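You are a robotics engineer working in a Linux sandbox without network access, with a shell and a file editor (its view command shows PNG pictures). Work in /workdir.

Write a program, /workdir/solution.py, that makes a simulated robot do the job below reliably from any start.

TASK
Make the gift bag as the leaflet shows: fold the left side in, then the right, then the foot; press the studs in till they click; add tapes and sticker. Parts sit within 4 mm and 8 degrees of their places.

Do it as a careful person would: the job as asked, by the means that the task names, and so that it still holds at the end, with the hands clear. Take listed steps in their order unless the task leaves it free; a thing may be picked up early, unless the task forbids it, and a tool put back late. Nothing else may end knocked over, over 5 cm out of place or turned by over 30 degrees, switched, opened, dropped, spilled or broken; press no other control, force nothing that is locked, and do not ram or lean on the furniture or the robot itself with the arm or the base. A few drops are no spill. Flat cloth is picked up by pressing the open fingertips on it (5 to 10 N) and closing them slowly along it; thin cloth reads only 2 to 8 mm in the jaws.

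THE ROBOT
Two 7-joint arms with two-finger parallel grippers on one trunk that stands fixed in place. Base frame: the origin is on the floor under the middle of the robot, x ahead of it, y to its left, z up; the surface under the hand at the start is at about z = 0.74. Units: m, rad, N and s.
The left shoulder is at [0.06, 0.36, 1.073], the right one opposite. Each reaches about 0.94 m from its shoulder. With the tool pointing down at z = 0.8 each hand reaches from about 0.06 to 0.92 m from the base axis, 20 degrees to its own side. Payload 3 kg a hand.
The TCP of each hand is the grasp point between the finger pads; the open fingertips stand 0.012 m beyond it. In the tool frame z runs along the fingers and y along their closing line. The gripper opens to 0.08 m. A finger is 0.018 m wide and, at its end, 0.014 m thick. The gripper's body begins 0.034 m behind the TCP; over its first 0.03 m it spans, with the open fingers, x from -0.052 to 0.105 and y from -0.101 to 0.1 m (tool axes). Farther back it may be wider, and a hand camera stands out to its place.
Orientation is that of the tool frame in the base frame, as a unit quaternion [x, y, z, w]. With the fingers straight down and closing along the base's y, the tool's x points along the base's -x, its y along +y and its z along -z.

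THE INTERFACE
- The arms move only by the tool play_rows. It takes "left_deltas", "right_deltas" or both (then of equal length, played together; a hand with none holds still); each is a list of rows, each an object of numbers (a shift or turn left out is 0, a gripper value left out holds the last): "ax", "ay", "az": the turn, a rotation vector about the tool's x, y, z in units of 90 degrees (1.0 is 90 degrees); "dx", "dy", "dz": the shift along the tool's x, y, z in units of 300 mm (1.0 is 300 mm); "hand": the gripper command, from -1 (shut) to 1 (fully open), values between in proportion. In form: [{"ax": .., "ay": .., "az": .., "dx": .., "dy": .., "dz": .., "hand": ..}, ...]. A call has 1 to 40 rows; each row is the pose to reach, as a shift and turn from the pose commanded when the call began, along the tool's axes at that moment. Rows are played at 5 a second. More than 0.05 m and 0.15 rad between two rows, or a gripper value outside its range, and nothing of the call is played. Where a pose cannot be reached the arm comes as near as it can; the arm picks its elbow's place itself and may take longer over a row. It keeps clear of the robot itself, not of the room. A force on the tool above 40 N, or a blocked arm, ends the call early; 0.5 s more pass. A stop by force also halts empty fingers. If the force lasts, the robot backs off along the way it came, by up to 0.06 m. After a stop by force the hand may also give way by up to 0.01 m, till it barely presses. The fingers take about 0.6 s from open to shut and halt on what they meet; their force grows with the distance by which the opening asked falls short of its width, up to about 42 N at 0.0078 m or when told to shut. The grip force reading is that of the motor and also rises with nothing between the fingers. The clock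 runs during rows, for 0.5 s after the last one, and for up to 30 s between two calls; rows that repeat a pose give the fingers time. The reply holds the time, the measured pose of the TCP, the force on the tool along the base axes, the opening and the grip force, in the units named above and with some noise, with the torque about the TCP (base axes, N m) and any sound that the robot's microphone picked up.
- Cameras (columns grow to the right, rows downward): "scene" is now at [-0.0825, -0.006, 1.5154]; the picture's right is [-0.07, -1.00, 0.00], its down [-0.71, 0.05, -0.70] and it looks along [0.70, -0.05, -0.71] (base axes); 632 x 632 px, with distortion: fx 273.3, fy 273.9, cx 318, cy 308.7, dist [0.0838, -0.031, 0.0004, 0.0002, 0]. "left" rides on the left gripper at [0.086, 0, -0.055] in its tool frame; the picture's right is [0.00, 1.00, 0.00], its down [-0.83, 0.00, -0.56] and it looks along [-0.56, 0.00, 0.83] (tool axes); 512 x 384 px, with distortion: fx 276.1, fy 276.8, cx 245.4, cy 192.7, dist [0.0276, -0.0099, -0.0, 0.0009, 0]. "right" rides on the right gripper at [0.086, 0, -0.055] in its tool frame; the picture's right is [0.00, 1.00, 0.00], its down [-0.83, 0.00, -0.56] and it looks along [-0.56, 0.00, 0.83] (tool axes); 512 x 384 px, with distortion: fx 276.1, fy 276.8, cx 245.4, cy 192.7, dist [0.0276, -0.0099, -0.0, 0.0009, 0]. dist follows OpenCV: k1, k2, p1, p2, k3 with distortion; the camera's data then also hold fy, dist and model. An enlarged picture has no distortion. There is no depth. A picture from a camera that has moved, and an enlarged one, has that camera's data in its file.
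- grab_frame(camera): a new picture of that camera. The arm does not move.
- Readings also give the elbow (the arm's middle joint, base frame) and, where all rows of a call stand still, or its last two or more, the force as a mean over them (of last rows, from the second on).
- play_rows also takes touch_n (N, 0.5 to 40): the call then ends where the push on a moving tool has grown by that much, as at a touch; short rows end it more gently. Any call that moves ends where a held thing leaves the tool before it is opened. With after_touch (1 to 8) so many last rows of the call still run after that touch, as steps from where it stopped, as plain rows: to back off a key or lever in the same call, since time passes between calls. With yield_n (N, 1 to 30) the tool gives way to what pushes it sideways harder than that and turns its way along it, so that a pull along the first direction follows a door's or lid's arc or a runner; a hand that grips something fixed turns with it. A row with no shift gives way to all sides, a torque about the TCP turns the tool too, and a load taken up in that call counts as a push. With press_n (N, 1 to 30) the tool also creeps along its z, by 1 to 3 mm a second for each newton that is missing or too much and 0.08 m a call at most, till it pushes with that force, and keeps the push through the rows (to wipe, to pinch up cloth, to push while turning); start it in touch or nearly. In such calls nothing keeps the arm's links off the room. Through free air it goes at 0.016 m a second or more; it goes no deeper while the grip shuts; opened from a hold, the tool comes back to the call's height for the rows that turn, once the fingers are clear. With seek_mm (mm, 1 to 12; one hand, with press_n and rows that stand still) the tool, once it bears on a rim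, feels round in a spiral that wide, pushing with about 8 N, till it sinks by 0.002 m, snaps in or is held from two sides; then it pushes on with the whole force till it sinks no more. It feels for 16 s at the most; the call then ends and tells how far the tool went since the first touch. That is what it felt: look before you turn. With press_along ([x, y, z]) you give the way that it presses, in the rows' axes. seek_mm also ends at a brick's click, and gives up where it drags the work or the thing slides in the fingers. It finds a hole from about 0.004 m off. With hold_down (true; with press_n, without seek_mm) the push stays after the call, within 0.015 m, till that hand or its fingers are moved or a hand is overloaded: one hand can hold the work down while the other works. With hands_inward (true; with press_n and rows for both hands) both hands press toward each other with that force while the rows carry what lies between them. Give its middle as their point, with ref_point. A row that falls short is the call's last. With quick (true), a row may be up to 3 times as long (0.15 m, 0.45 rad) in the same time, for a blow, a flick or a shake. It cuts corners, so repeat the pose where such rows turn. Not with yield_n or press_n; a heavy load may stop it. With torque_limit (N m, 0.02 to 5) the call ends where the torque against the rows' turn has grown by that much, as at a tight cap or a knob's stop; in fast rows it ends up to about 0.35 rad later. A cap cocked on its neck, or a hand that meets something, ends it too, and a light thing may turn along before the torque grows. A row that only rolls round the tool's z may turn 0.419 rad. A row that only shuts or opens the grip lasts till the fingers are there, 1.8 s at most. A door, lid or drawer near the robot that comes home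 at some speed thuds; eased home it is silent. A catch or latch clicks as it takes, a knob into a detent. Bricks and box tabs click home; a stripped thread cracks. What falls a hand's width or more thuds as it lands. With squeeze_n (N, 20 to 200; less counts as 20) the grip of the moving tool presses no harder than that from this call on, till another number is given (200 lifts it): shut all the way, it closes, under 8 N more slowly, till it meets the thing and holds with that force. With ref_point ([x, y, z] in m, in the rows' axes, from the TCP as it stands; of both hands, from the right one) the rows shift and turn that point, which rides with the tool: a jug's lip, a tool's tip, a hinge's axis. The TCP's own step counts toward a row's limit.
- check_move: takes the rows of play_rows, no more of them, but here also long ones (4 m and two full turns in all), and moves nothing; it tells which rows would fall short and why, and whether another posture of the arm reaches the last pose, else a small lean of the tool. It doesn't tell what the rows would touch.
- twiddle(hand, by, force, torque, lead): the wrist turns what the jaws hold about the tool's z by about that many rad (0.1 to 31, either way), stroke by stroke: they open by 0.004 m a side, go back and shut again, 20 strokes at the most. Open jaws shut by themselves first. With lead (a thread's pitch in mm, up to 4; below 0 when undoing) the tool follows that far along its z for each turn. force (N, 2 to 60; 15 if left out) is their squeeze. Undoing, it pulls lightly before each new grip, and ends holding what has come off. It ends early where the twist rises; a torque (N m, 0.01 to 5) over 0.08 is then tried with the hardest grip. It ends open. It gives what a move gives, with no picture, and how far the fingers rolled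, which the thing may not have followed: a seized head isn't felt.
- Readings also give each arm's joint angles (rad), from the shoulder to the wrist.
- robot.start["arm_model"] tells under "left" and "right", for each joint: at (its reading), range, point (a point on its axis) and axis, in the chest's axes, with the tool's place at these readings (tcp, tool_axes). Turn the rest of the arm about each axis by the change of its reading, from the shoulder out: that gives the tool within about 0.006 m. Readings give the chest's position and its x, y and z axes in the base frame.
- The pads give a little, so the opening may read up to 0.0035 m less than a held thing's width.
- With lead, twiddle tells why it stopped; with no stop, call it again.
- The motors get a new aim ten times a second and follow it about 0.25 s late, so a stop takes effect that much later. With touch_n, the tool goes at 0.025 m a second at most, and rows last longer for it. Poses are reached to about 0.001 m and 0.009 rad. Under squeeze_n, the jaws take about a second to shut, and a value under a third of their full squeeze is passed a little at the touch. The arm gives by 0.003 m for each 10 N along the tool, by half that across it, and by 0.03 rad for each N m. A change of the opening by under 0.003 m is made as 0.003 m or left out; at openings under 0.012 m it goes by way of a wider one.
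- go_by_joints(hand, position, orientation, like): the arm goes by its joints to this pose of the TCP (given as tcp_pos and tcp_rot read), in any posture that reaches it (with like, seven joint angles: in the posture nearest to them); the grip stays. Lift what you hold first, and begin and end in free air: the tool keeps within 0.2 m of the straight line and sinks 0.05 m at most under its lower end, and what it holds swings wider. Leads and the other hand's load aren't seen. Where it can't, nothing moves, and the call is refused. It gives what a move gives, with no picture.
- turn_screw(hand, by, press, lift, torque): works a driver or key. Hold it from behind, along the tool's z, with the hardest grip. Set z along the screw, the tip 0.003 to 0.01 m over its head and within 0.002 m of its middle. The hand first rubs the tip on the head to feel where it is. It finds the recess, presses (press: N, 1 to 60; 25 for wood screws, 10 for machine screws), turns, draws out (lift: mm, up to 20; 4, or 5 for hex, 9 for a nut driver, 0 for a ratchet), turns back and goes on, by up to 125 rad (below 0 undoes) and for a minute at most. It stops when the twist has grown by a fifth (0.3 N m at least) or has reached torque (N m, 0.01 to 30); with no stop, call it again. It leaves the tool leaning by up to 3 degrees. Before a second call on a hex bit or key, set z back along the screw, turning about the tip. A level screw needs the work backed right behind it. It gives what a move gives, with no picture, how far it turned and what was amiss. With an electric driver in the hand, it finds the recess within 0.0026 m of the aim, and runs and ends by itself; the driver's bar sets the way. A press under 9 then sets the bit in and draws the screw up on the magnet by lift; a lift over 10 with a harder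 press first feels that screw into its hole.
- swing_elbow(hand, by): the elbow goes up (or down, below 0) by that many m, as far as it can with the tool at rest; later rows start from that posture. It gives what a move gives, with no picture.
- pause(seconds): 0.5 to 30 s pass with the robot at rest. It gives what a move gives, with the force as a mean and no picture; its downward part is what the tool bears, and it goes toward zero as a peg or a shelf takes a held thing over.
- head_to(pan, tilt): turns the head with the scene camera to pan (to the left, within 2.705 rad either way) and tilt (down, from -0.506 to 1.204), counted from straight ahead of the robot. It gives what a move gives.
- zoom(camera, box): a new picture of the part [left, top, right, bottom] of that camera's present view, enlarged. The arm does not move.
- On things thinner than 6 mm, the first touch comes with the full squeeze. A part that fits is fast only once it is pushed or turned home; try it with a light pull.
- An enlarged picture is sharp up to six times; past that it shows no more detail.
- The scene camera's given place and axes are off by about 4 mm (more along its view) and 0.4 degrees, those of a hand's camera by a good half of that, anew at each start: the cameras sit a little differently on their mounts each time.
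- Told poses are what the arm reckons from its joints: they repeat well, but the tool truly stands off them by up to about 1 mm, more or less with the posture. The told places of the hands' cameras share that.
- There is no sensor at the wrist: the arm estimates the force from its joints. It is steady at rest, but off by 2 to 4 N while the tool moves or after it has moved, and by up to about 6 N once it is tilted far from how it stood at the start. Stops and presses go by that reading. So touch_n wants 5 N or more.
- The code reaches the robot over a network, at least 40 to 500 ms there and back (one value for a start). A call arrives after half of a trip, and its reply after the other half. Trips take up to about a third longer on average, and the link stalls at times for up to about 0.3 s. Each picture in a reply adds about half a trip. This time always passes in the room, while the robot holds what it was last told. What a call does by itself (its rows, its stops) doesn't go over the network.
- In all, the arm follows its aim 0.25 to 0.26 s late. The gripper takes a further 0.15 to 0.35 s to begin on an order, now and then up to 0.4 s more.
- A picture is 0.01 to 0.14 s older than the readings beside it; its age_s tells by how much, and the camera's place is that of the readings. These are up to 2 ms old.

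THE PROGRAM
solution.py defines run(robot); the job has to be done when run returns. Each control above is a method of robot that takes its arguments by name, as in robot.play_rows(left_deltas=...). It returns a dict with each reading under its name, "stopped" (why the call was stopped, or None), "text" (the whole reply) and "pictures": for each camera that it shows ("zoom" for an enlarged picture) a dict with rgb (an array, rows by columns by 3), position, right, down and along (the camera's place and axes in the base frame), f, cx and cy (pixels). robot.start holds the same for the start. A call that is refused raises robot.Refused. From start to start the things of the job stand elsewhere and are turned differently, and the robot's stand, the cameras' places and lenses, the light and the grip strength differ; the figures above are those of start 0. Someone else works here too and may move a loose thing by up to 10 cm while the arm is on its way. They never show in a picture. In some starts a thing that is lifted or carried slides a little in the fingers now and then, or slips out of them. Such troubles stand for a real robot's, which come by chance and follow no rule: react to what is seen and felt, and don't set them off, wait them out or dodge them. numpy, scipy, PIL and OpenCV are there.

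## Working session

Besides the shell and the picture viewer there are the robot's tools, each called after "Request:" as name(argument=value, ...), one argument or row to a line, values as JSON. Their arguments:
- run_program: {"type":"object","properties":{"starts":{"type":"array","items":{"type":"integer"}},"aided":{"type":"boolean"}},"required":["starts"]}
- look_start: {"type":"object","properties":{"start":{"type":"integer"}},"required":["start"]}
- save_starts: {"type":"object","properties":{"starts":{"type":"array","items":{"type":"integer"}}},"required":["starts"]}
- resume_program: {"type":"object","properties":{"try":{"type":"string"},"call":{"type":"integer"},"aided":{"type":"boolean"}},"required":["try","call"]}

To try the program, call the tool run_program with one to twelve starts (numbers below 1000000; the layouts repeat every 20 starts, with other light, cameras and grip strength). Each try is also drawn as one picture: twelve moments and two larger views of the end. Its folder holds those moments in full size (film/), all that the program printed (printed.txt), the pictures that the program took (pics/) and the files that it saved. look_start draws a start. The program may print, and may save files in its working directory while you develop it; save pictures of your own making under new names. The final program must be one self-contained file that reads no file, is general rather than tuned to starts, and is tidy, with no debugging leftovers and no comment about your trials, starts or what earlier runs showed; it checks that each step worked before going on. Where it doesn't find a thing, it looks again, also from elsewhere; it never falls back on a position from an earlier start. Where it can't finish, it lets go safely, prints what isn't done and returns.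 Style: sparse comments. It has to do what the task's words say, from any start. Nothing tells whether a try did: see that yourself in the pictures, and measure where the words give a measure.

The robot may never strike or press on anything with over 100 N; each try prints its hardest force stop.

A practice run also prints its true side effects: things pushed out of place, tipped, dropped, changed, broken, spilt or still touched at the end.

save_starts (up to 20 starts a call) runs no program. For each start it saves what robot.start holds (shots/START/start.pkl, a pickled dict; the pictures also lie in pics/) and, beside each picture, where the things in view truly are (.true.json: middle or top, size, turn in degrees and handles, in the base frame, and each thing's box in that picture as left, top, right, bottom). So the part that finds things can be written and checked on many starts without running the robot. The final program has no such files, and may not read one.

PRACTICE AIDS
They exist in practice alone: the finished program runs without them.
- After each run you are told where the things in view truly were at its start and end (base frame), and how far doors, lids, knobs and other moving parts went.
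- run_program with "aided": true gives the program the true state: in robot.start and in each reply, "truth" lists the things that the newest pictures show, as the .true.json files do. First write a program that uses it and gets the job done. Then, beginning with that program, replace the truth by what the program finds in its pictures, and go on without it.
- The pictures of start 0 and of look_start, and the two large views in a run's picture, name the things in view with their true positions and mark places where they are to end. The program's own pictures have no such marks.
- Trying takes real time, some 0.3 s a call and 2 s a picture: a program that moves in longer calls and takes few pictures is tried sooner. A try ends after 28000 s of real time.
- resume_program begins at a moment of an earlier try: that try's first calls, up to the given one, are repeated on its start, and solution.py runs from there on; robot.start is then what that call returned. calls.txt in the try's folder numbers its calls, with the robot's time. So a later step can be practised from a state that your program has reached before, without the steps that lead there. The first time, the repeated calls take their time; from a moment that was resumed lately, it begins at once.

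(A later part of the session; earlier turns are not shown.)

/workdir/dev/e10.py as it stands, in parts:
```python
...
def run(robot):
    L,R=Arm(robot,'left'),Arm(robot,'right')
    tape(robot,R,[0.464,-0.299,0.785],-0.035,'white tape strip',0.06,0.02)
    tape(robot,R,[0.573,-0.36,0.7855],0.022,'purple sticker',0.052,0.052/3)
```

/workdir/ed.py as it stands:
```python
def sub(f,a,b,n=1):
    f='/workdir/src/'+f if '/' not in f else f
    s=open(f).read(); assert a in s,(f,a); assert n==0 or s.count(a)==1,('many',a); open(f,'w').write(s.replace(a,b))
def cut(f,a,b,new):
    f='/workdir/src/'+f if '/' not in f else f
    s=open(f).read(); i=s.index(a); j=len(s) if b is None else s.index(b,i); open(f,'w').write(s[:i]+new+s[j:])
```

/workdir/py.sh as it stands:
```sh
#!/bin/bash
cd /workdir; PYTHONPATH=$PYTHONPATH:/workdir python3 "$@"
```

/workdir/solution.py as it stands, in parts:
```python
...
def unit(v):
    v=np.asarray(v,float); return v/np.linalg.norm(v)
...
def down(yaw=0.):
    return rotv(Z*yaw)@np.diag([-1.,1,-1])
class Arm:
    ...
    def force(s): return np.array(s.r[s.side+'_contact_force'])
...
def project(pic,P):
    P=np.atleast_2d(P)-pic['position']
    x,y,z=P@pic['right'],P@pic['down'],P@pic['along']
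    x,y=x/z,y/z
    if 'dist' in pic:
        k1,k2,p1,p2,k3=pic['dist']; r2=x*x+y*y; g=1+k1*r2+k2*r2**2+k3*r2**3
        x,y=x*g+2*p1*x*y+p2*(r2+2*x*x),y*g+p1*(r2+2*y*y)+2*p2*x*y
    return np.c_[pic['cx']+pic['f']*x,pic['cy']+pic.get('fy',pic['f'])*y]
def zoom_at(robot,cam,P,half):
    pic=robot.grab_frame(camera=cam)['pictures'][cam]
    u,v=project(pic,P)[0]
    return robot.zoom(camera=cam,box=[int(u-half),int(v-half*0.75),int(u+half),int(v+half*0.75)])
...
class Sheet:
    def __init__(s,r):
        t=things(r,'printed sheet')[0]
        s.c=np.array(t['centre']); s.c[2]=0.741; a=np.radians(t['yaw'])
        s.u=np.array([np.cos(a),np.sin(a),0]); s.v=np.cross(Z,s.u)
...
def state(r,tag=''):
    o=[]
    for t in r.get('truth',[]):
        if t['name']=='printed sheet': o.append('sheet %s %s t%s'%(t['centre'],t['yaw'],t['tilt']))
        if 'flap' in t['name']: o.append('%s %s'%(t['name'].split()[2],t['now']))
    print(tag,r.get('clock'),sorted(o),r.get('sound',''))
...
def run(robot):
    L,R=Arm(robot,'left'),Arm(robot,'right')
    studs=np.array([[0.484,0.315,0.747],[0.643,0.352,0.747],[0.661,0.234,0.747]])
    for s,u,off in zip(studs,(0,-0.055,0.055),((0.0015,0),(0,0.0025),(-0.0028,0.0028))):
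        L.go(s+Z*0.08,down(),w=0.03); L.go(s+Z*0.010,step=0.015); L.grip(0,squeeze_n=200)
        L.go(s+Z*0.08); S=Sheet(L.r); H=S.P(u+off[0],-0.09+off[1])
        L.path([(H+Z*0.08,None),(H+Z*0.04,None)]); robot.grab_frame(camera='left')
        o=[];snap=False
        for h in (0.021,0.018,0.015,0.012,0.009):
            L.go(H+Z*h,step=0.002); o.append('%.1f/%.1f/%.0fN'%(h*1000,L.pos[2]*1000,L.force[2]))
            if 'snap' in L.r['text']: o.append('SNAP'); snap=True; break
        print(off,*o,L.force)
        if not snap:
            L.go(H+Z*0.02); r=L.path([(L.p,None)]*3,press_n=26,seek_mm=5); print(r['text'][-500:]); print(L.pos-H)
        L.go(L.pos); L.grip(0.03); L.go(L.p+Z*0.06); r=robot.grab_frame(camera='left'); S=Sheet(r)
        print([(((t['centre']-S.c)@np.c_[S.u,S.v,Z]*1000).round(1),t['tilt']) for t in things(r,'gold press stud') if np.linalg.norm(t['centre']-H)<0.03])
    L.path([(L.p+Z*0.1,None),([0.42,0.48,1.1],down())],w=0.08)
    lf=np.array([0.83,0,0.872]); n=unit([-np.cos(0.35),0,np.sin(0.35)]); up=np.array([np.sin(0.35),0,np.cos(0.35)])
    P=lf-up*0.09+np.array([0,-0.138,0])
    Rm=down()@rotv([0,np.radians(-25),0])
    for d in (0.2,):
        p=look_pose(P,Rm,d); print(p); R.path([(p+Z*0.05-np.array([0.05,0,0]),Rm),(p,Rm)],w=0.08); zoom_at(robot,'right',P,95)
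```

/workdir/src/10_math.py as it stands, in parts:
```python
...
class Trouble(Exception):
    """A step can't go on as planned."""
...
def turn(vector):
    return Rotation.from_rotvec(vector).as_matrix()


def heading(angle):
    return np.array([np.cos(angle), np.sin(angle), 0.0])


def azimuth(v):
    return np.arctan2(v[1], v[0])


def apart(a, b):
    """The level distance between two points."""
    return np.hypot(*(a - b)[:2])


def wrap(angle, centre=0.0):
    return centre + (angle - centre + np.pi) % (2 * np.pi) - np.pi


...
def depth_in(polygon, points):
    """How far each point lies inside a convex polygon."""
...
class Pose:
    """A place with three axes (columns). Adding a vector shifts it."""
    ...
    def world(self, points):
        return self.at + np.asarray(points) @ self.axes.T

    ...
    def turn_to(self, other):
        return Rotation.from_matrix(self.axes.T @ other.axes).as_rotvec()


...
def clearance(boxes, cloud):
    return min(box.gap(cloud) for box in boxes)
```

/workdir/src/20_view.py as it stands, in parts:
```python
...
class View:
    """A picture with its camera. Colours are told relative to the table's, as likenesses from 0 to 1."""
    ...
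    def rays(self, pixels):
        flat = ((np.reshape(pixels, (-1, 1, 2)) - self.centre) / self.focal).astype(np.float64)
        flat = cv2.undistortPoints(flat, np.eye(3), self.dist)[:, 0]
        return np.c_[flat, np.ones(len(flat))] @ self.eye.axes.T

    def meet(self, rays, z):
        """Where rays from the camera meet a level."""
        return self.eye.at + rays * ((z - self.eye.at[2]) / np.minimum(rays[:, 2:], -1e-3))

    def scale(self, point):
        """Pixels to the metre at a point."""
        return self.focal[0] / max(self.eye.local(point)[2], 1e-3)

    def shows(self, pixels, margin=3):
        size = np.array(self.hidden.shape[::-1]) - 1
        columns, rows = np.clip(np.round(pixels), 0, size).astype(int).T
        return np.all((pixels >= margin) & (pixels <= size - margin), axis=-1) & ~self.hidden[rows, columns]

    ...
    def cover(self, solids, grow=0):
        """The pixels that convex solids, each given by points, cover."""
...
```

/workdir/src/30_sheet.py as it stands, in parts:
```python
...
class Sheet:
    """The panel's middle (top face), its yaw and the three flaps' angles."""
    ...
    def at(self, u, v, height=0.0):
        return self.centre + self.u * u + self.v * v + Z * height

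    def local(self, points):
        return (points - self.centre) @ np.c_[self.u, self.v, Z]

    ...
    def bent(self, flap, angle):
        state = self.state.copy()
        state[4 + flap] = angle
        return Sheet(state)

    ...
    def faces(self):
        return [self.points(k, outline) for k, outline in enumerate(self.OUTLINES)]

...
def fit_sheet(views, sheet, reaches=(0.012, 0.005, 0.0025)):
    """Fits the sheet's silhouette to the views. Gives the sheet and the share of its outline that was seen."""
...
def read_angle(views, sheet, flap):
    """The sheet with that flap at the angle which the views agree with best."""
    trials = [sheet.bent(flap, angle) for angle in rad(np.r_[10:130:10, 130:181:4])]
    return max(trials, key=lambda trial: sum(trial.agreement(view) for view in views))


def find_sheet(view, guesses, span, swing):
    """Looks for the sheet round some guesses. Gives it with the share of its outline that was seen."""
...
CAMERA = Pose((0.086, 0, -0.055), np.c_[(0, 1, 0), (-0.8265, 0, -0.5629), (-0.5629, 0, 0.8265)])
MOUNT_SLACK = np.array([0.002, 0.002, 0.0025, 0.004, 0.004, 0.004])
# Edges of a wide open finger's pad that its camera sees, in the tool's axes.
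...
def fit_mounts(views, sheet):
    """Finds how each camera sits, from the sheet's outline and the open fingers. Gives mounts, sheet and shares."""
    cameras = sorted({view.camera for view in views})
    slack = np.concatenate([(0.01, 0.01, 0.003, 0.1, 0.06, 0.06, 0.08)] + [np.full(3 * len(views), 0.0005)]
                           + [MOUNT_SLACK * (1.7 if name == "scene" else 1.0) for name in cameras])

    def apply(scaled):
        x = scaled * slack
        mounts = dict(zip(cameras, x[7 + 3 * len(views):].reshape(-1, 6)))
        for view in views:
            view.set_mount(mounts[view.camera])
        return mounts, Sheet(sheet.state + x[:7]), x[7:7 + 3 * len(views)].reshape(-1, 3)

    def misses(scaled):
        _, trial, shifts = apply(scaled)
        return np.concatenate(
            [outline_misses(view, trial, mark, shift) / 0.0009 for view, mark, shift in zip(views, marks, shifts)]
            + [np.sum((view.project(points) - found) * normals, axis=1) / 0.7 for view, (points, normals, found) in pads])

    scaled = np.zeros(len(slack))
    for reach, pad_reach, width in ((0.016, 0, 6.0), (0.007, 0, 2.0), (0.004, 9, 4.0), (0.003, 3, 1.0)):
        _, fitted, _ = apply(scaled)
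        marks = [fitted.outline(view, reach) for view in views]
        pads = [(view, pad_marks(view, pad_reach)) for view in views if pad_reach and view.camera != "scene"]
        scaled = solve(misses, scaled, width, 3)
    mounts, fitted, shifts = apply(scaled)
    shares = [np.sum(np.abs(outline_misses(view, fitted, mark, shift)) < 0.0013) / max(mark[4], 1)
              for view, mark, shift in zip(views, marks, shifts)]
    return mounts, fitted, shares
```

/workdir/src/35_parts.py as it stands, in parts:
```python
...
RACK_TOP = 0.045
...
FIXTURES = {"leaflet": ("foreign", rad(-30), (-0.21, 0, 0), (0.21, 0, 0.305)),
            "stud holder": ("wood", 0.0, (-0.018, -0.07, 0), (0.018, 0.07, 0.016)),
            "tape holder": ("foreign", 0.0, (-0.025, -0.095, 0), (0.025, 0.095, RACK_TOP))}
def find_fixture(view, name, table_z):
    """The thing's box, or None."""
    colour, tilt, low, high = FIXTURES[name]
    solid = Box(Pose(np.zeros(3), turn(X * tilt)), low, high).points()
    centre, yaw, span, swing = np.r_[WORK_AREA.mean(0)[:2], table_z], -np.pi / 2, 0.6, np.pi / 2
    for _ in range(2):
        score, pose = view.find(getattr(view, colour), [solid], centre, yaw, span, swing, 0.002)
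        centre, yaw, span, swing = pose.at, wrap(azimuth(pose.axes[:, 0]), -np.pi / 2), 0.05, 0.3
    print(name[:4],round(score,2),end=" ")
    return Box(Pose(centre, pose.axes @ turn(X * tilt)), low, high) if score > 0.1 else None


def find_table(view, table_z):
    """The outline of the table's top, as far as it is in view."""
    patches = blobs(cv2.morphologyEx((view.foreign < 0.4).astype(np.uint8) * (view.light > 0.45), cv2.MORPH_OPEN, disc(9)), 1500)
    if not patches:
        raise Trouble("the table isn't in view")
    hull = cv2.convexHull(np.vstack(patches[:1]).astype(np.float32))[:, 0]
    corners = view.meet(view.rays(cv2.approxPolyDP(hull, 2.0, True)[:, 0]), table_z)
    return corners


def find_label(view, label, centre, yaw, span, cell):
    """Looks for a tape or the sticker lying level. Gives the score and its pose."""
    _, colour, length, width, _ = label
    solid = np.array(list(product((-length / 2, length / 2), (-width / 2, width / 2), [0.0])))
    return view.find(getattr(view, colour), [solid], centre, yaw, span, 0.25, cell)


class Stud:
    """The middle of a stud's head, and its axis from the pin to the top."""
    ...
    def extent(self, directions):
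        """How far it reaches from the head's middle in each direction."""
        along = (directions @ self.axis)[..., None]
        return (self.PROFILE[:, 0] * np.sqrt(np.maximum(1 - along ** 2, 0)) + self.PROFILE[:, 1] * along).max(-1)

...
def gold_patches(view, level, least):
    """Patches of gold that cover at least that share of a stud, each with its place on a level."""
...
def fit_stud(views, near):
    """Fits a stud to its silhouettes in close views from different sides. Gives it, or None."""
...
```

View /tmp/a.png

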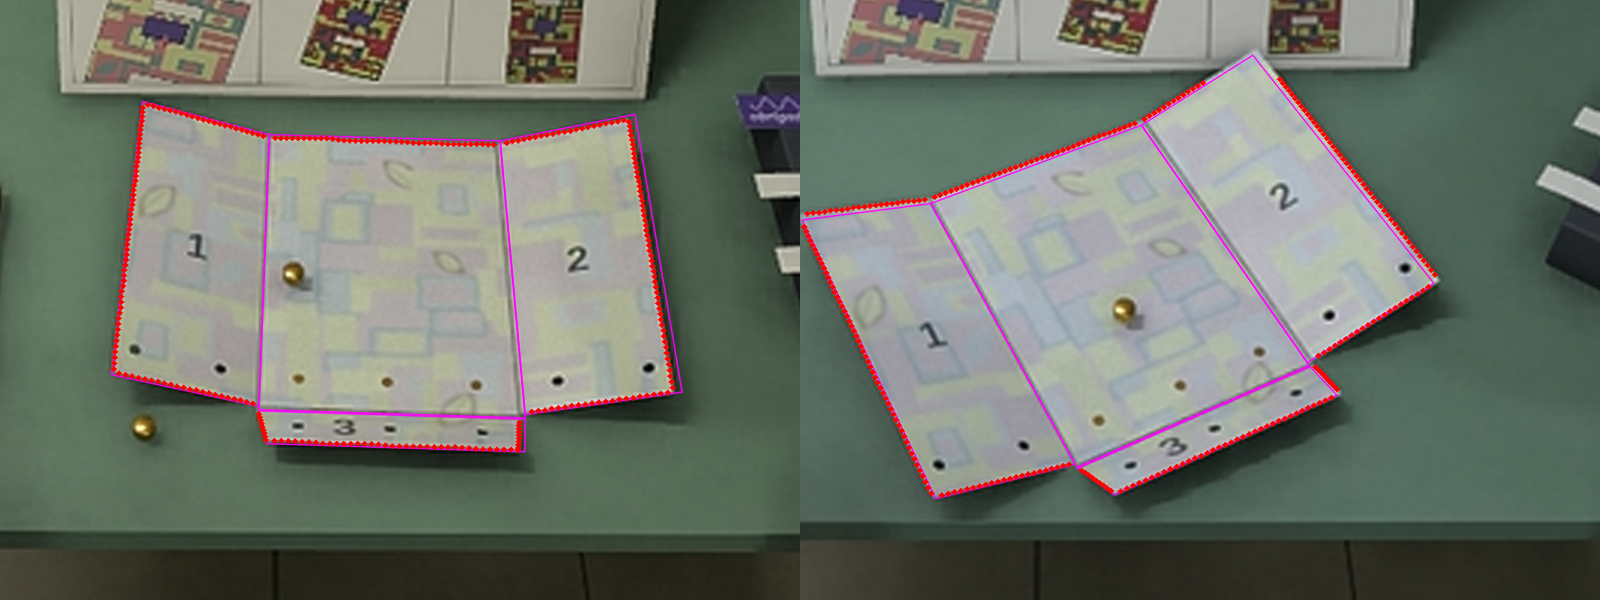

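```bash
cd /workdir && cat > /tmp/e.py <<'E'
from ed import *
sub('30_sheet.py','''MOUNT_SLACK = np.array([0.002, 0.002, 0.0025, 0.004, 0.004, 0.004])''','''HAND_SLACK = (0.002, 0.002, 0.003, 0.004, 0.004, 0.004)
HEAD_SLACK = (0.004, 0.004, 0.012, 0.007, 0.007, 0.007)''')
sub('30_sheet.py','''[MOUNT_SLACK * (1.7 if name == "scene" else 1.0) for name in cameras]''','''[HEAD_SLACK if name == "scene" else HAND_SLACK for name in cameras]''')
sub('35_parts.py','''    print(name[:4],round(score,2),end=" ")\n''','')
sub('35_parts.py','''    hull = cv2.convexHull(np.vstack(patches[:1]).astype(np.float32))[:, 0]
    corners = view.meet(view.rays(cv2.approxPolyDP(hull, 2.0, True)[:, 0]), table_z)
    return corners
''','''    hull = cv2.convexHull(patches[0].astype(np.float32))
    return view.meet(view.rays(cv2.approxPolyDP(hull, 2.0, True)[:, 0]), table_z)
''')
sub('35_parts.py','if score > 0.1 else None','if score > 0.08 else None')
E
./py.sh /tmp/e.py
cat > src/40_arm.py <<'E'


# ---------------------------------------------------------------- the robot

TIP = 0.012
WIDE = 0.08


def pointing(yaw=0.0, pitch=0.0, roll=0.0):
    """Tool axes with the fingers down. At no yaw the camera is on the robot's side; pitch raises it."""
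    return turn(Z * yaw) @ np.diag([-1.0, 1.0, -1.0]) @ turn(Y * pitch) @ turn(X * roll)


def placing(point, axes, target):
    """The pose that brings a point of the tool to a target."""
    return Pose(target - axes @ np.asarray(point, float), axes)


def hand_boxes(pose, width):
    """The fingers (the first four boxes), the body, the camera and the wrist."""
    fingers = [((-half, side * width / 2, near), (half, side * (width / 2 + thick), far)) for side in (-1, 1)
               for half, thick, near, far in ((0.009, 0.014, -0.012, TIP), (0.011, 0.027, -0.034, -0.012))]
    return [Box(pose, low, high) for low, high in fingers + [((-0.033, -0.102, -0.11), (0.033, 0.102, -0.034)),
                                                            ((0.0, -0.035, -0.11), (0.106, 0.035, -0.034)),
                                                            ((-0.06, -0.06, -0.26), (0.06, 0.06, -0.11))]]


def surface(boxes, spacing=0.012):
    return np.vstack([box.points(spacing) for box in boxes])


def between(start, way, step):
    """Poses along straight legs, at most `step` apart."""
    poses = []
    for a, b in zip([start] + way, way):
        twist = a.turn_to(b)
        count = int(max(np.linalg.norm(b.at - a.at) / step, np.linalg.norm(twist) / min(0.14, 20 * step)) + 0.999) or 1
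        poses += [Pose(a.at + (b.at - a.at) * k / count, a.axes @ turn(twist * k / count)) for k in range(1, count + 1)]
    return poses


class Arm:
    def __init__(self, rig, side, sign):
        self.rig, self.side, self.sign = rig, side, sign
        self.shoulder = np.array([0.06, 0.36 * sign, 1.073])
        self.rest = Pose((0.42, 0.48 * sign, 1.1), pointing())
        self.aim = self.pose

    def read(self, name):
        return self.rig.readings[f"{self.side}_{name}"]

    @property
    def pose(self):
        return Pose(self.read("tcp_pos"), Rotation.from_quat(self.read("tcp_rot")).as_matrix())

    @property
    def width(self):
        return self.read("width")

    @property
    def load(self):
        return self.read("contact_force")[2]

    def yaw(self, pose):
        """The hand's turn about the vertical, within the range that its wrist has."""
        _, _, z, w = Rotation.from_matrix(pose.axes @ pointing().T).as_quat()
        return wrap(2 * np.arctan2(z, w), -1.22 * self.sign)

    def slack(self, pose):
        """How much farther the arm could stretch."""
        x, y, z = pose.local(self.shoulder)
        return 0.715 - np.hypot(np.hypot(x, y) - 0.088, z + 0.207)

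    def can_turn(self, pose):
        return -3.45 < self.sign * (self.yaw(pose) - azimuth(pose.world(-0.207 * Z) - self.shoulder)) < 1.9

    def row(self, pose, width):
        numbers = np.r_[self.aim.local(pose.at) / 0.3, self.aim.turn_to(pose) / (np.pi / 2)]
        row = dict(zip(("dx", "dy", "dz", "ax", "ay", "az"), numbers.tolist()))
        return row if width is None else {**row, "hand": 2 * width / WIDE - 1}

    def move(self, *way, step=0.045, width=None, **options):
        self.rig.play({self: list(way)}, step, {self: width}, **options)

    def grip(self, width):
        self.move(self.aim, width=width)

    def press(self, touch, force):
        """Comes down to a pose in which the tool just touches, and bears on it with about that force."""
        self.move(touch + Z * 0.005, step=0.012)
        idle, depth = self.load, 0.0
        for _ in range(4):
            missing = force - (self.load - idle)
            if missing < 2.5:
                return
            depth += min(0.00026 * missing, 0.003 if depth else 0.008)
            self.move(touch + Z * -depth, step=0.002)
        raise Trouble("the hand finds nothing to press on")

    def route(self, goal, cloud, low):
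        """A way to a pose that keeps over the obstacles, and at least at height `low`."""
        start, yaws = self.aim, (self.yaw(self.aim), self.yaw(goal))
        if apart(start.at, goal.at) < 0.02 and np.linalg.norm(start.turn_to(goal)) < 0.1:
            return [goal]

        def room(poses):
            return min(clearance(hand_boxes(pose, self.width), cloud) for pose in poses)

        wanted = min(0.025, room([start, goal]) - 0.002)
        for top in low + np.array([0.0, 0.05, 0.1, 0.17, 0.27]):
            way = [pose + Z * max(top - pose.at[2], 0.0) for pose in (start, goal)]
            if abs(yaws[1] - yaws[0]) > 2.0:
                middle = Pose((way[0].at + way[1].at) / 2, pointing(np.mean(yaws)))
                way.insert(1, middle)
            if room(between(way[0], way[1:], 0.03)) >= wanted:
                break
        return way + [goal]


class Rig:
    """The robot's calls, with the latest readings and how the cameras sit."""

    def __init__(self, robot):
        self.robot, self.readings, self.clicks = robot, robot.start, 0
        self.arms = self.left, self.right = Arm(self, "left", 1), Arm(self, "right", -1)
        self.mounts = {camera: np.zeros(6) for camera in ("left", "right", "scene")}
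        self.tints, self.gaze = {}, None
        self.lenses = {camera: View(robot.start["pictures"][camera], camera, np.zeros(6)) for camera in self.mounts}

    def call(self, name, **arguments):
        try:
            reply = getattr(self.robot, name)(**arguments)
        except self.robot.Refused as refusal:
            raise Trouble(f"{name} was refused: {refusal}") from None
        if "left_tcp_pos" in reply:
            self.readings = reply
        self.clicks += any(line.startswith("heard") and ("snap" in line or "click" in line) for line in reply["text"].splitlines())
        return reply

    def play(self, ways, step, widths, **options):
        tracks = {arm: between(arm.aim, way, step) for arm, way in ways.items()}
        length = max(map(len, tracks.values()))
        for first in range(0, length, 40):
            parts = {arm: [track[min(k, len(track) - 1)] for k in range(first, min(first + 40, length))]
                     for arm, track in tracks.items()}
            rows = {f"{arm.side}_deltas": [arm.row(pose, widths.get(arm)) for pose in part] for arm, part in parts.items()}
            stopped = self.call("play_rows", **rows, **options)["stopped"]
            for arm, part in parts.items():
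                arm.aim = arm.pose if stopped else part[-1]
            if stopped:
                raise Trouble(f"the move stopped ({stopped})")

    def travel(self, goals, cloud, low, widths):
        """Takes hands through free air and checks that they got there."""
        for limit in (0.0015, 0.004):
            self.play({arm: arm.route(goal, cloud, low) for arm, goal in goals.items()}, 0.045, widths)
            goals = {arm: goal for arm, goal in goals.items()
                     if np.linalg.norm(arm.pose.at - goal.at) + 0.08 * np.linalg.norm(arm.pose.turn_to(goal)) > limit + 0.001}
            if not goals:
                return
            for arm in goals:
                arm.aim = arm.pose
        raise Trouble("a hand doesn't get to its place")

    def turn_head(self, gaze):
        if gaze != self.gaze:
            self.call("head_to", pan=gaze[0], tilt=gaze[1])
            self.gaze, self.lenses["scene"] = gaze, self.picture("scene")

    def picture(self, camera, around=None):
        """A new view, enlarged round some points if they are given. What the hands cover is hidden in it."""
        if around is None:
            picture = self.call("grab_frame", camera=camera)["pictures"][camera]
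        else:
            lens = self.lenses[camera]
            if camera != "scene":
                around = lens.told.world(CAMERA.local(getattr(self, camera).pose.local(around)))
            pixels, size = lens.project(around), np.array(lens.hidden.shape[::-1])
            half = size * np.clip(np.max(np.ptp(pixels, axis=0) / size), 0.17, 0.99) / 2
            middle = np.clip((pixels.min(0) + pixels.max(0)) / 2, half, size - half)
            picture = self.call("zoom", camera=camera, box=np.r_[middle - half, middle + half].astype(int).tolist())["pictures"]["zoom"]
        view = View(picture, camera, self.mounts[camera], self.tints.get(camera))
        self.tints.setdefault(camera, view.tint)
        boxes = [box for arm in self.arms for box in hand_boxes(arm.pose, arm.width)[:4 if arm.side == camera else None]]
        view.hidden = view.cover([box.points(0.04) for box in boxes], 4)
        return view
E
cat > src/50_table.py <<'E'


# ---------------------------------------------------------------- keeping track of the table

GAZES = ((0.0, 0.9), (0.0, 0.75), (0.25, 0.9), (-0.25, 0.9))
NO_POINTS = np.zeros((0, 3))


class Workplace:
    """Knows where things lie, looks at them, and moves the hands among them."""

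    def __init__(self, robot):
        self.rig = Rig(robot)
        self.left, self.right = self.rig.arms
        self.table_z, self.table, self.overview = TABLE_Z, None, None
        self.sheet, self.fixtures, self.studs = None, {}, []
        self.unsure_flap = None
        self.filled = []

    def obstacles(self, but=None):
        """Points on the fixtures and the loose studs."""
        boxes = list(self.fixtures.values())
        if "tape holder" in self.fixtures:
            boxes.append(Box(self.fixtures["tape holder"].pose, (-0.052, -0.08, RACK_TOP), (0.0, 0.08, RACK_TOP)))
        studs = [Stud(place).points() for place in self.studs if but is None or apart(place, but) > 0.012]
        return np.vstack([NO_POINTS] + [box.points(0.012) for box in boxes] + studs)

    def bag_boxes(self, sheet):
        frame = Pose(sheet.centre, np.c_[sheet.u, sheet.v, Z])
        return sheet.boxes() + [Box(frame, (u - 0.007, v - 0.007, 0), (u + 0.007, v + 0.007, 0.015)) for u, v in self.filled]

    def everything(self):
        if self.sheet is None:
            return NO_POINTS
        return np.vstack([self.obstacles(), surface(self.bag_boxes(self.sheet))])

    def travel(self, arm, goal, width=None, low=0.07):
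        """Takes one hand to a pose while the other rests."""
        other = self.left if arm is self.right else self.right
        self.park([other])
        self.rig.travel({arm: goal}, self.everything(), self.table_z + low, {arm: width})

    def park(self, arms):
        goals = {arm: arm.rest for arm in arms if np.linalg.norm(arm.aim.at - arm.rest.at) > 0.005}
        if goals:
            low = self.table_z + (0.1 if self.sheet else 0.36)
            self.rig.travel(goals, self.everything(), low, {})

    def survey(self):
        """Parks the hands and maps the table with the head's camera."""
        self.park(self.rig.arms)
        for gaze in GAZES:
            self.rig.turn_head(gaze)
            view = self.overview = self.rig.picture("scene", WORK_AREA)
            self.table = find_table(view, self.table_z)
            view.hidden = view.hidden | ~view.cover([self.table], 1)
            if self.locate_sheet(view):
                break
        else:
            raise Trouble("the sheet isn't to be seen")
        unseen = view.hidden
        view.hidden = unseen | view.cover(self.sheet.faces(), 2)
        for name in FIXTURES:
            box = find_fixture(view, name, self.table_z)
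            if box:
                self.fixtures[name] = box
                view.hidden |= view.cover([box.points()], 1)
        view.hidden = unseen
        self.studs = []
        self.note_studs(view, 0.3)
        if len(self.studs) + len(self.filled) < len(STUD_PLACES):
            middle = self.sheet.centre[0]
            self.note_studs(self.rig.picture("scene", np.array(list(product((middle - 0.15, middle + 0.15), (-0.2, 0.48), [self.table_z])))), 0.15)

    def locate_sheet(self, view):
        if self.sheet is None:
            anywhere = [Sheet([*WORK_AREA.mean(0)[:2], self.table_z + 0.001, yaw, *OPEN_ANGLES]) for yaw in (-np.pi / 2, np.pi / 2)]
            searches = [(anywhere, 0.5, np.pi / 2)]
        else:
            flap = self.unsure_flap
            states = [self.sheet] if flap is None else [self.sheet.bent(flap, a) for a in (OPEN_ANGLES[flap], 1.8, 2.55, 3.05)]
            searches = [(states, 0.13, 0.56), (states, 0.45, 1.2)]
        for guesses, span, swing in searches:
            sheet, share = find_sheet(view, guesses, span, swing)
            if self.unsure_flap is not None:
                sheet, share = fit_sheet([view], read_angle([view], sheet, self.unsure_flap))
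            if share > 0.4:
                self.sheet = sheet
                return True
        return False

    def note_studs(self, view, least):
        """Adds the loose studs that a view shows."""
        for place, _ in gold_patches(view, self.table_z + 0.009, least):
            known = self.studs + [self.sheet.at(u, v) for u, v in self.filled]
            others = [name for name, box in self.fixtures.items() if name != "tape holder"
                      and depth_in(view.project(box.points())[cv2.convexHull(np.float32(view.project(box.points())), returnPoints=False)[:, 0]], view.project(place)) > 0.003 * view.scale(place)]
            if not others and depth_in(self.table, place) > 0 and all(apart(place, spot) > 0.015 for spot in known):
                self.studs.append(place)

    def viewpoint(self, arm, target, distance, yaw, taken=()):
        """A free pose near that yaw from which the hand's camera has the target in its middle, or None."""
        cloud = self.everything()
        for change, pitch, factor in sorted(product((0, -0.25, 0.25, -0.5, 0.5), (0, -0.2, 0.2), (1.0, 1.2)),
                                            key=lambda option: abs(option[0]) + abs(option[1]) + option[2]):
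            pose = placing(CAMERA.world(Z * distance * factor), pointing(yaw + change, pitch), target)
            if (arm.slack(pose) > 0.02 and arm.can_turn(pose) and clearance(hand_boxes(pose, WIDE), cloud) > 0.02
                    and all(abs(wrap(yaw + change - other)) > 0.6 for other in taken)):
                return pose
        return None

    def looks(self, arm, target, distance, yaws, around=None, width=None):
        """Views of a target, one from each side that the hand can get to."""
        taken = []
        for yaw in yaws:
            pose = self.viewpoint(arm, target, distance, yaw, taken)
            if pose is not None:
                self.travel(arm, pose, width)
                taken.append(arm.yaw(pose))
                yield self.rig.picture(arm.side, around)

    def calibrate(self):
        """Finds how the three cameras sit and how high the table is, by looking at the sheet from all sides."""
        self.survey()
        sheet = self.sheet
        views = [self.rig.picture("scene", np.vstack(sheet.faces()) + 0.2 * (np.vstack(sheet.faces()) - sheet.centre))]
        for arm in self.rig.arms:
            views += self.looks(arm, sheet.centre, 0.3, arm.sign * np.array([-1.2, 0.0, 1.2]), width=WIDE)
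        mounts, sheet, shares = fit_mounts(views, sheet)
        if len(mounts) < 3 or min(shares) < 0.45:
            raise Trouble("the views of the sheet don't agree")
        self.rig.mounts, self.sheet, self.table_z = mounts, sheet, sheet.centre[2] - 0.001

    def refit(self, views, reaches=(0.012, 0.005, 0.0025)):
        """Corrects the sheet's place from close views."""
        sheet, share = fit_sheet(views, self.sheet, reaches)
        if share < 0.45:
            raise Trouble("the sheet isn't where it was")
        self.sheet = sheet

    def free_shift(self, sheets, hands, supports, clutter=NO_POINTS):
        """The shortest shift of the sheet that leaves room for a step. Gives it, its cost, and the room as things are.

        The step takes the sheet through `sheets` and the arms through `hands` (arm, pose, width); `supports` must stay on the table.
        """
        cloud = self.obstacles()
        crowd = np.vstack([cloud, clutter])
        own, swept = self.bag_boxes(self.sheet), [box for sheet in sheets for box in self.bag_boxes(sheet)]
        tools = [box for _, pose, width in hands for box in hand_boxes(pose, width)]

        def room(shift, floor):
            margin = min([depth_in(self.table, supports + shift).min() - 0.01] + [arm.slack(pose + shift) for arm, pose, _ in hands])
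            for boxes, points in ((swept, crowd - shift), (tools, cloud - shift)):
                for box in boxes:
                    if margin < floor:
                        return margin
                    margin = min(margin, box.gap(points))
            return margin

        best, least = np.zeros(3), np.inf
        snug = min(clearance(own, cloud), 0.004) - 0.001
        for shift in sorted((X * x + Y * y for x, y in product(np.arange(-20, 21) / 100, np.arange(-30, 31) / 100)), key=np.linalg.norm):
            length = np.linalg.norm(shift)
            if length > least:
                break
            cost = length + 12 * max(0.022 - room(shift, 0.022 - (least - length) / 12), 0.0)
            if cost < least and all(clearance(own, cloud - shift * part) >= snug for part in (0.15, 0.3, 0.5, 0.75)):
                best, least = shift, cost
        return best, least, room(np.zeros(3), -1.0)

    def make_room(self, needs):
        """Drags the sheet till `needs()`, the arguments of free_shift, are met."""
        for _ in range(4):
            shift, _, room = self.free_shift(*needs())
            if room > 0.01 or np.linalg.norm(shift) < 0.008:
                break
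            self.drag(shift)
        else:
            room = self.free_shift(*needs())[2]
        if room < 0.002:
            raise Trouble("there is no room round the sheet")

    def drag(self, shift):
        """Slides the sheet along the table under shut fingertips."""
        layers = 0.0013 * np.sum(self.sheet.angles > 2.0)
        touch = placing(Z * TIP, pointing(), self.sheet.at(0, -0.005, layers))
        arm = max(self.rig.arms, key=lambda arm: min(arm.slack(touch), arm.slack(touch + shift)))
        self.travel(arm, touch + Z * 0.09, 0.0)
        self.refit([self.rig.picture(arm.side)])
        arm.press(touch, 15.0)
        arm.move(arm.aim + shift * 1.08, step=0.012)
        arm.move(arm.aim + Z * 0.012, arm.aim + Z * 0.05, step=0.012)
        self.sheet = self.sheet.moved(self.sheet.centre + shift, self.sheet.yaw)
        self.survey()
E
cat > src/60_job.py <<'E'


# ---------------------------------------------------------------- folding

LEAN = rad(35)
# The fingertip's way round a fold line: degrees and distance.
SIDE_SWEEP = ((8, 0.105), (10, 0.082), (25, 0.078), (45, 0.075), (70, 0.065), (90, 0.055), (110, 0.045), (130, 0.035), (145, 0.03))
FOOT_SWEEP = ((13, 0.055), (20, 0.036), (40, 0.034), (70, 0.032), (90, 0.03), (110, 0.028), (130, 0.025), (145, 0.024))
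# For each flap: where the other hand holds, where along the fold line the fingers go, their opening, and how far inside the line they crease.
FOLDS = (((0.06, 0.02, 0.0), (0.0, -0.03), 0.05, 0.006),
         ((-0.055, -0.03, 0.001), (0.0, 0.02), 0.05, 0.006),
         ((0.01, 0.02, 0.002), (-0.02, 0.0), 0.03, 0.004))
HOLD_WIDTH = 0.05
FOLDED = rad([160, 160, 154])


class Folder(Workplace):
    def turn_plan(self, corner, angle):
        """Pushing a side flap's edge near a corner swings the sheet round a point on its far side."""
        sheet = self.sheet
        pivot = sheet.centre - 0.115 * unit(sheet.at(0.145 * corner[0], HALF_V * corner[1]) - sheet.centre)
        start = sheet.at(0.145 * corner[0], (HALF_V + 0.012) * corner[1], 0.008)
        angles = np.linspace(-0.05 * np.sign(angle), angle, 2 + int(abs(angle) / 0.12))
        fingers = [placing(Z * TIP, pointing(), pivot + turn(Z * a) @ (start - pivot)) for a in angles]
        sheets = [sheet.moved(pivot + turn(Z * a) @ (sheet.centre - pivot), sheet.yaw + a) for a in np.linspace(0, angle, 4)]
        arm = max(self.rig.arms, key=lambda arm: min(map(arm.slack, fingers)))
        supports = np.array([state.centre + 0.04 * heading(k * np.pi / 2) for state in sheets for k in range(4)])
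        return sheets, [(arm, pose, 0.0) for pose in fingers], supports

    def square_up(self):
        """Turns the open sheet till its foot faces the robot."""
        for _ in range(14):
            error = wrap(-np.pi / 2 - self.sheet.yaw)
            if abs(error) < rad(8):
                return
            angle = np.clip(error, -0.62, 0.62)
            corner = min(((side, -side * np.sign(angle)) for side in (-1, 1)),
                         key=lambda corner: self.free_shift(*self.turn_plan(corner, angle))[1])
            self.make_room(lambda: self.turn_plan(corner, angle))
            sheets, hands, _ = self.turn_plan(corner, angle)
            arm, fingers = hands[0][0], [pose for _, pose, _ in hands]
            self.travel(arm, fingers[0] + Z * 0.1, 0.0)
            arm.move(fingers[0] + Z * 0.03)
            arm.move(*fingers, step=0.012)
            arm.move(fingers[-2], fingers[-2] + Z * 0.08, step=0.02)
            self.sheet = sheets[-1]
            self.survey()
        raise Trouble("the sheet won't turn")

    def fold_plan(self, flap):
        """The holding and the folding arm, the pose in which the one holds, and the other's poses up to the crease."""
        sheet = self.sheet
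        spot, along, _, inset = FOLDS[flap]
        holder, folder = (self.left, self.right) if flap == RIGHT_FLAP else (self.right, self.left)
        low_edge, high_edge = (-0.009, 0, TIP), (0.009, 0, TIP)
        hold = placing(low_edge, pointing(azimuth(-holder.sign * sheet.u), LEAN), sheet.at(*spot))
        hinge, out = sheet.hinge(flap)
        hinge = hinge + sheet.u * along[0] + sheet.v * along[1] + Z * 0.001
        axes = pointing(azimuth(out), LEAN)
        sweep = [placing(high_edge, axes, hinge + distance * (out * np.cos(rad(angle)) + Z * np.sin(rad(angle))))
                 for angle, distance in (FOOT_SWEEP if flap == FOOT_FLAP else SIDE_SWEEP)]
        sweep += [placing(low_edge, axes, hinge - out * reach + Z * height) for reach, height in ((0.01, 0.0055), (inset, 0.0))]
        return holder, folder, hold, sweep

    def fold_needs(self, flap):
        holder, folder, hold, sweep = self.fold_plan(flap)
        hands = [(holder, hold, HOLD_WIDTH)] + [(folder, pose, FOLDS[flap][2]) for pose in sweep[:2] + sweep[-1:]]
        return [self.sheet], hands, self.sheet.points(3, 0.9 * Sheet.PANEL)

    def fold(self, flap):
        """One hand holds the panel while the other sweeps the flap over and creases it."""
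        self.make_room(lambda: self.fold_needs(flap))
        holder, folder, hold, sweep = self.fold_plan(flap)
        out = self.sheet.hinge(flap)[1]
        back = {holder: -holder.sign * self.sheet.u * 0.06 + Z * 0.11, folder: out * 0.01 + Z * 0.11}
        self.rig.travel({holder: hold + back[holder], folder: sweep[0] + back[folder]}, self.everything(), self.table_z + 0.13,
                        {holder: HOLD_WIDTH, folder: FOLDS[flap][2]})
        self.refit([self.rig.picture(holder.side)])
        hold = self.fold_plan(flap)[2]
        holder.move(hold + Z * 0.02)
        holder.press(hold, 14.0)
        self.refit([self.rig.picture(folder.side)], (0.005, 0.0025))
        sweep = self.fold_plan(flap)[3]
        self.unsure_flap = flap
        folder.move(sweep[0] + Z * 0.03)
        folder.move(*sweep[:-1], step=0.008)
        folder.press(sweep[-1], 25.0)
        self.rig.call("pause", seconds=1.0)
        self.sheet = self.sheet.bent(flap, rad(174))
        for arm, away in ((folder, out * 0.08), (holder, back[holder])):
            arm.move(arm.aim + Z * 0.02, step=0.01)
            arm.move(arm.aim + away * (1, 1, 0) + Z * 0.09)

    def is_folded(self, flap):
        """Looks at how a flap lies; at the foot, whose rise the head can't see, from the side."""
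        self.survey()
        if flap == FOOT_FLAP and self.sheet.angles[flap] > 1.2:
            views = list(self.looks(self.left, self.sheet.at(0, -0.06), 0.26, (-1.3, 1.3), width=WIDE))
            self.sheet = read_angle(views, self.sheet, flap)
            self.refit(views)
        self.unsure_flap = None
        return self.sheet.angles[flap] > FOLDED[flap]


# ---------------------------------------------------------------- the studs

STUD_WIDTH = 0.024


class StudSetter(Folder):
    held = None

    def in_the_way(self, place):
        holder = self.fixtures.get("stud holder")
        beyond = holder is not None and place[1] > holder.pose.at[1] + 0.01 and holder.pose.at[1] > self.sheet.centre[1] + 0.1
        return apart(place, self.sheet.centre) < 0.27 and not beyond

    def examine(self, near):
        """Looks closely at a stud from two sides or more."""
        self.studs = [place for place in self.studs if apart(place, near) > 0.012] + [near]
        views = []
        around = near + 0.035 * np.vstack([X, Y, -X, -Y])
        for view in self.looks(self.left, near, 0.19, (0.0, -1.3, 1.3, -2.5), around, STUD_WIDTH):
            found = [place for place, _ in gold_patches(view, near[2], 0.4) if apart(place, near) < 0.025]
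            if found:
                views.append(view)
                stud = fit_stud(views[-3:], min(found, key=lambda place: apart(place, near))) if len(views) > 1 else None
                if stud:
                    self.studs[-1] = stud.centre
                    return stud
            elif depth_in(self.table, near) < 0 or clearance(self.sheet.boxes()[:3] + list(self.fixtures.values()), near[None]) > 0.04:
                break
        raise Trouble("the stud isn't to be seen there")

    def grasp_plan(self, stud):
        """The best pose in which to take a stud by its head, and the room that it leaves."""
        level = stud.tilt < rad(12) or stud.tilt > rad(165)
        yaws = [(yaw, 0.0005 * abs(yaw)) for yaw in np.arange(-15, 7) * np.pi / 12] if level else [
            (azimuth(-stud.axis), 0.0), (azimuth(stud.axis), 0.005)]
        cloud = np.vstack([self.obstacles(but=stud.centre), surface(self.sheet.boxes()[:3], 0.006)])
        cloud = cloud[cloud[:, 2] > stud.centre[2] - 0.003]
        height = stud.extent(-Z)
        options = []
        for (yaw, penalty), pitch in product(yaws, rad([0, -12, 12, -24, 24])):
            across = -0.003 if stud.tilt + pitch > rad(20) else 0.002 if pitch < -0.3 else 0.0
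            below = height - 0.001 - (0.009 + np.sign(pitch) * across) * abs(np.sin(pitch))
            depth = max(0.008, TIP - below / np.cos(pitch))
            pose = placing((across, 0, depth), pointing(yaw, pitch), stud.centre)
            if self.left.can_turn(pose):
                room = min(self.left.slack(pose), *(clearance(hand_boxes(pose + pose.axes[:, 2] * -lift, STUD_WIDTH), cloud)
                                                    for lift in (0.0, 0.02)))
                options.append((min(room, 0.008) - penalty - 0.012 * abs(pitch) - 1.5 * (depth - 0.008), room, pose))
        if not options:
            raise Trouble("the hand can't turn to the stud")
        _, room, pose = max(options, key=lambda option: option[0])
        return pose, room

    def pick(self, stud):
        arm = self.left
        pose, room = self.grasp_plan(stud)
        if room < 0.001 and self.free_from_sheet(stud, pose):
            stud = self.examine(stud.centre)
            pose, room = self.grasp_plan(stud)
        back = -pose.axes[:, 2]
        self.travel(arm, pose + back * 0.055, STUD_WIDTH, 0.06)
        view = self.rig.picture("left")
        if not any(apart(place, stud.centre) < 0.005 for place, _ in gold_patches(view, stud.centre[2], 0.3)):
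            raise Trouble("the stud has gone")
        arm.move(pose + back * 0.015, step=0.02)
        arm.move(pose, step=0.006)
        arm.grip(0.0)
        self.studs = [place for place in self.studs if apart(place, stud.centre) > 0.012]
        self.held = Stud(pose.local(stud.centre) * (1, 0, 1), stud.axis @ pose.axes * (1, 0, 1))
        arm.move(pose + back * 0.015, pose + back * 0.04, step=0.015)
        if not self.holds_stud():
            raise Trouble("the fingers missed the stud")

    def holds_stud(self):
        if not 0.008 < self.left.width < 0.018:
            self.held = None
        return self.held is not None

    def free_from_sheet(self, stud, pose):
        """Drags the sheet off a stud that it crowds. Tells whether it did."""
        if depth_in(self.sheet.faces()[3], stud.centre) > -0.02 or stud.centre[2] > self.table_z + 0.013:
            return False
        column = np.vstack([stud.centre + 0.02 * heading(k) + Z * h for k in np.arange(12) * np.pi / 6 for h in np.arange(5) / 100])
        shift, _, room = self.free_shift([self.sheet], [], self.sheet.points(3, 0.5 * Sheet.PANEL), column)
        if room > 0.005 or not shift.any():
            return False
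        self.drag(shift)
        return True

    def righting_pitch(self):
        """The tool's pitch at which the held stud stands upright."""
        return wrap(np.arctan2(self.held.axis[0], -self.held.axis[2]), rad(30))

    def set_aside(self):
        """Puts the held stud down on a free spot, as much nearer to upright as the wrist can bring it. Gives the spot."""
        arm, held = self.left, self.held
        pitch = self.righting_pitch()
        pitch = 0.0 if pitch < rad(-28) else pitch if pitch < rad(62) else min(pitch - rad(35), rad(68))
        axes = pointing(np.pi / 2 if pitch > rad(26) else 0.0, pitch)
        height = self.table_z + Stud(Z, axes @ held.axis).extent(-Z) + 0.0004
        cloud = self.everything()

        def cost(spot):
            pose = placing(held.centre, axes, spot)
            room = min(np.hypot(*(cloud - spot)[:, :2].T).min() - 0.035, depth_in(self.table, spot) - 0.08, arm.slack(pose) - 0.03,
                       clearance(hand_boxes(pose, STUD_WIDTH), cloud))
            return apart(spot, arm.aim.at) + 30 * max(0.015 - room, 0.0) + 0.3 * self.in_the_way(spot) + (not arm.can_turn(pose))

        spot = min((np.array([x, y, height]) for x, y in product(np.arange(0.36, 0.8, 0.02), np.arange(0.1, 0.45, 0.02))), key=cost)
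        pose = placing(held.centre, axes, spot)
        self.travel(arm, pose + Z * 0.035, low=0.05)
        arm.move(pose + Z * 0.006, step=0.012)
        arm.move(pose, step=0.002)
        arm.grip(STUD_WIDTH)
        self.held = None
        arm.move(pose + Z * 0.015, pose + Z * 0.05, step=0.012)
        self.studs.append(spot)
        return spot

    def clear_studs(self):
        """Moves the studs that lie on or near the sheet out of the way."""
        moved = False
        for _ in range(6):
            near = [place for place in self.studs if self.in_the_way(place)]
            if not near:
                break
            self.pick(self.examine(min(near, key=lambda place: apart(place, self.sheet.centre))))
            self.set_aside()
            moved = True
        if moved:
            self.survey()

    def find_stud(self):
        """The place of a loose stud; where the head shows none, the hand's camera looks round."""
        if not self.studs:
            self.survey()
        for u, v in product((-0.25, 0.0, -0.42, 0.22), (0.0, 0.12)):
            if self.studs:
                break
            for view in self.looks(self.left, self.sheet.at(u, v), 0.32, (-1.3, 1.3), width=WIDE):
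                self.note_studs(view, 0.2)
        if not self.studs:
            raise Trouble("no loose stud is to be seen")
        return min(self.studs, key=lambda place: apart(place, self.sheet.at(0, -0.09)))

    def fetch_stud(self):
        """Ends with a stud held straight, pin down."""
        place = self.find_stud()
        for _ in range(7):
            self.pick(self.examine(place))
            if abs(self.righting_pitch()) < rad(7) and abs(self.left.aim.axes[2, 0]) < 0.05:
                return
            place = self.set_aside()
        raise Trouble("the stud won't stand upright")

    def stud_pose(self, place, head=(0, 0, 0.008)):
        """The pose in which a held stud's pin meets the socket."""
        return placing(head, pointing(self.sheet.yaw + np.pi / 2), self.sheet.at(*place, 0.0107))

    def stud_needs(self):
        hands = [(self.left, self.stud_pose(place), STUD_WIDTH) for place in STUD_PLACES]
        return [self.sheet], hands, self.sheet.points(3, 0.9 * Sheet.PANEL)

    def push_home(self, touch):
        """Pushes harder by steps till it clicks. Tells whether it did."""
        arm, clicks, depth = self.left, self.rig.clicks, 0.007
        arm.move(touch + Z * 0.014, step=0.012)
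        arm.move(touch + Z * 0.003, step=0.003)
        idle = arm.load
        try:
            while self.rig.clicks == clicks and depth < 0.02 and arm.load - idle < 34:
                arm.move(touch + Z * -depth, step=0.002)
                depth += 0.002
        except Trouble:
            pass
        arm.move(touch + Z * -0.001, step=0.004)
        return self.rig.clicks > clicks

    def set_stud(self, place):
        arm = self.left
        self.make_room(self.stud_needs)
        self.fetch_stud()
        self.travel(arm, self.stud_pose(place, self.held.centre) + Z * 0.05, low=0.06)
        view = self.rig.picture("left")
        self.refit([view])
        if not self.holds_stud():
            raise Trouble("the stud slipped out")
        clicked = self.push_home(self.stud_pose(place, self.held.centre))
        arm.grip(STUD_WIDTH)
        self.held = None
        arm.move(arm.aim + Z * 0.015, arm.aim + Z * 0.06, step=0.015)
        if not clicked:
            stud = self.examine(self.sheet.at(*place, 0.01))
            if apart(stud.centre, self.sheet.at(*place)) > 0.003 or stud.tilt > rad(12):
                raise Trouble("the stud missed its socket")
            top = placing(Z * TIP, pointing(), stud.centre + Z * 0.005)
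            self.travel(arm, top + Z * 0.03, 0.0)
            clicked = self.push_home(top)
            arm.move(top + Z * 0.05)
            if not clicked:
                raise Trouble("the stud doesn't click")
            self.studs.pop()
        self.filled.append(place)


# ---------------------------------------------------------------- the tapes and the sticker

PINCH = (0, 0, 0.0135)
# While a strip is laid, its pinched joint goes round its far end: degrees of the strip and of the hand's roll.
LAY_SWEEP = ((68, 28), (55, 28), (42, 28), (30, 28), (18, 26), (10, 15), (3, 0))


class BagMaker(StudSetter):
    def label_on_rack(self, label):
        if "tape holder" not in self.fixtures:
            raise Trouble("the tape holder isn't to be seen")
        rack = self.fixtures["tape holder"].pose
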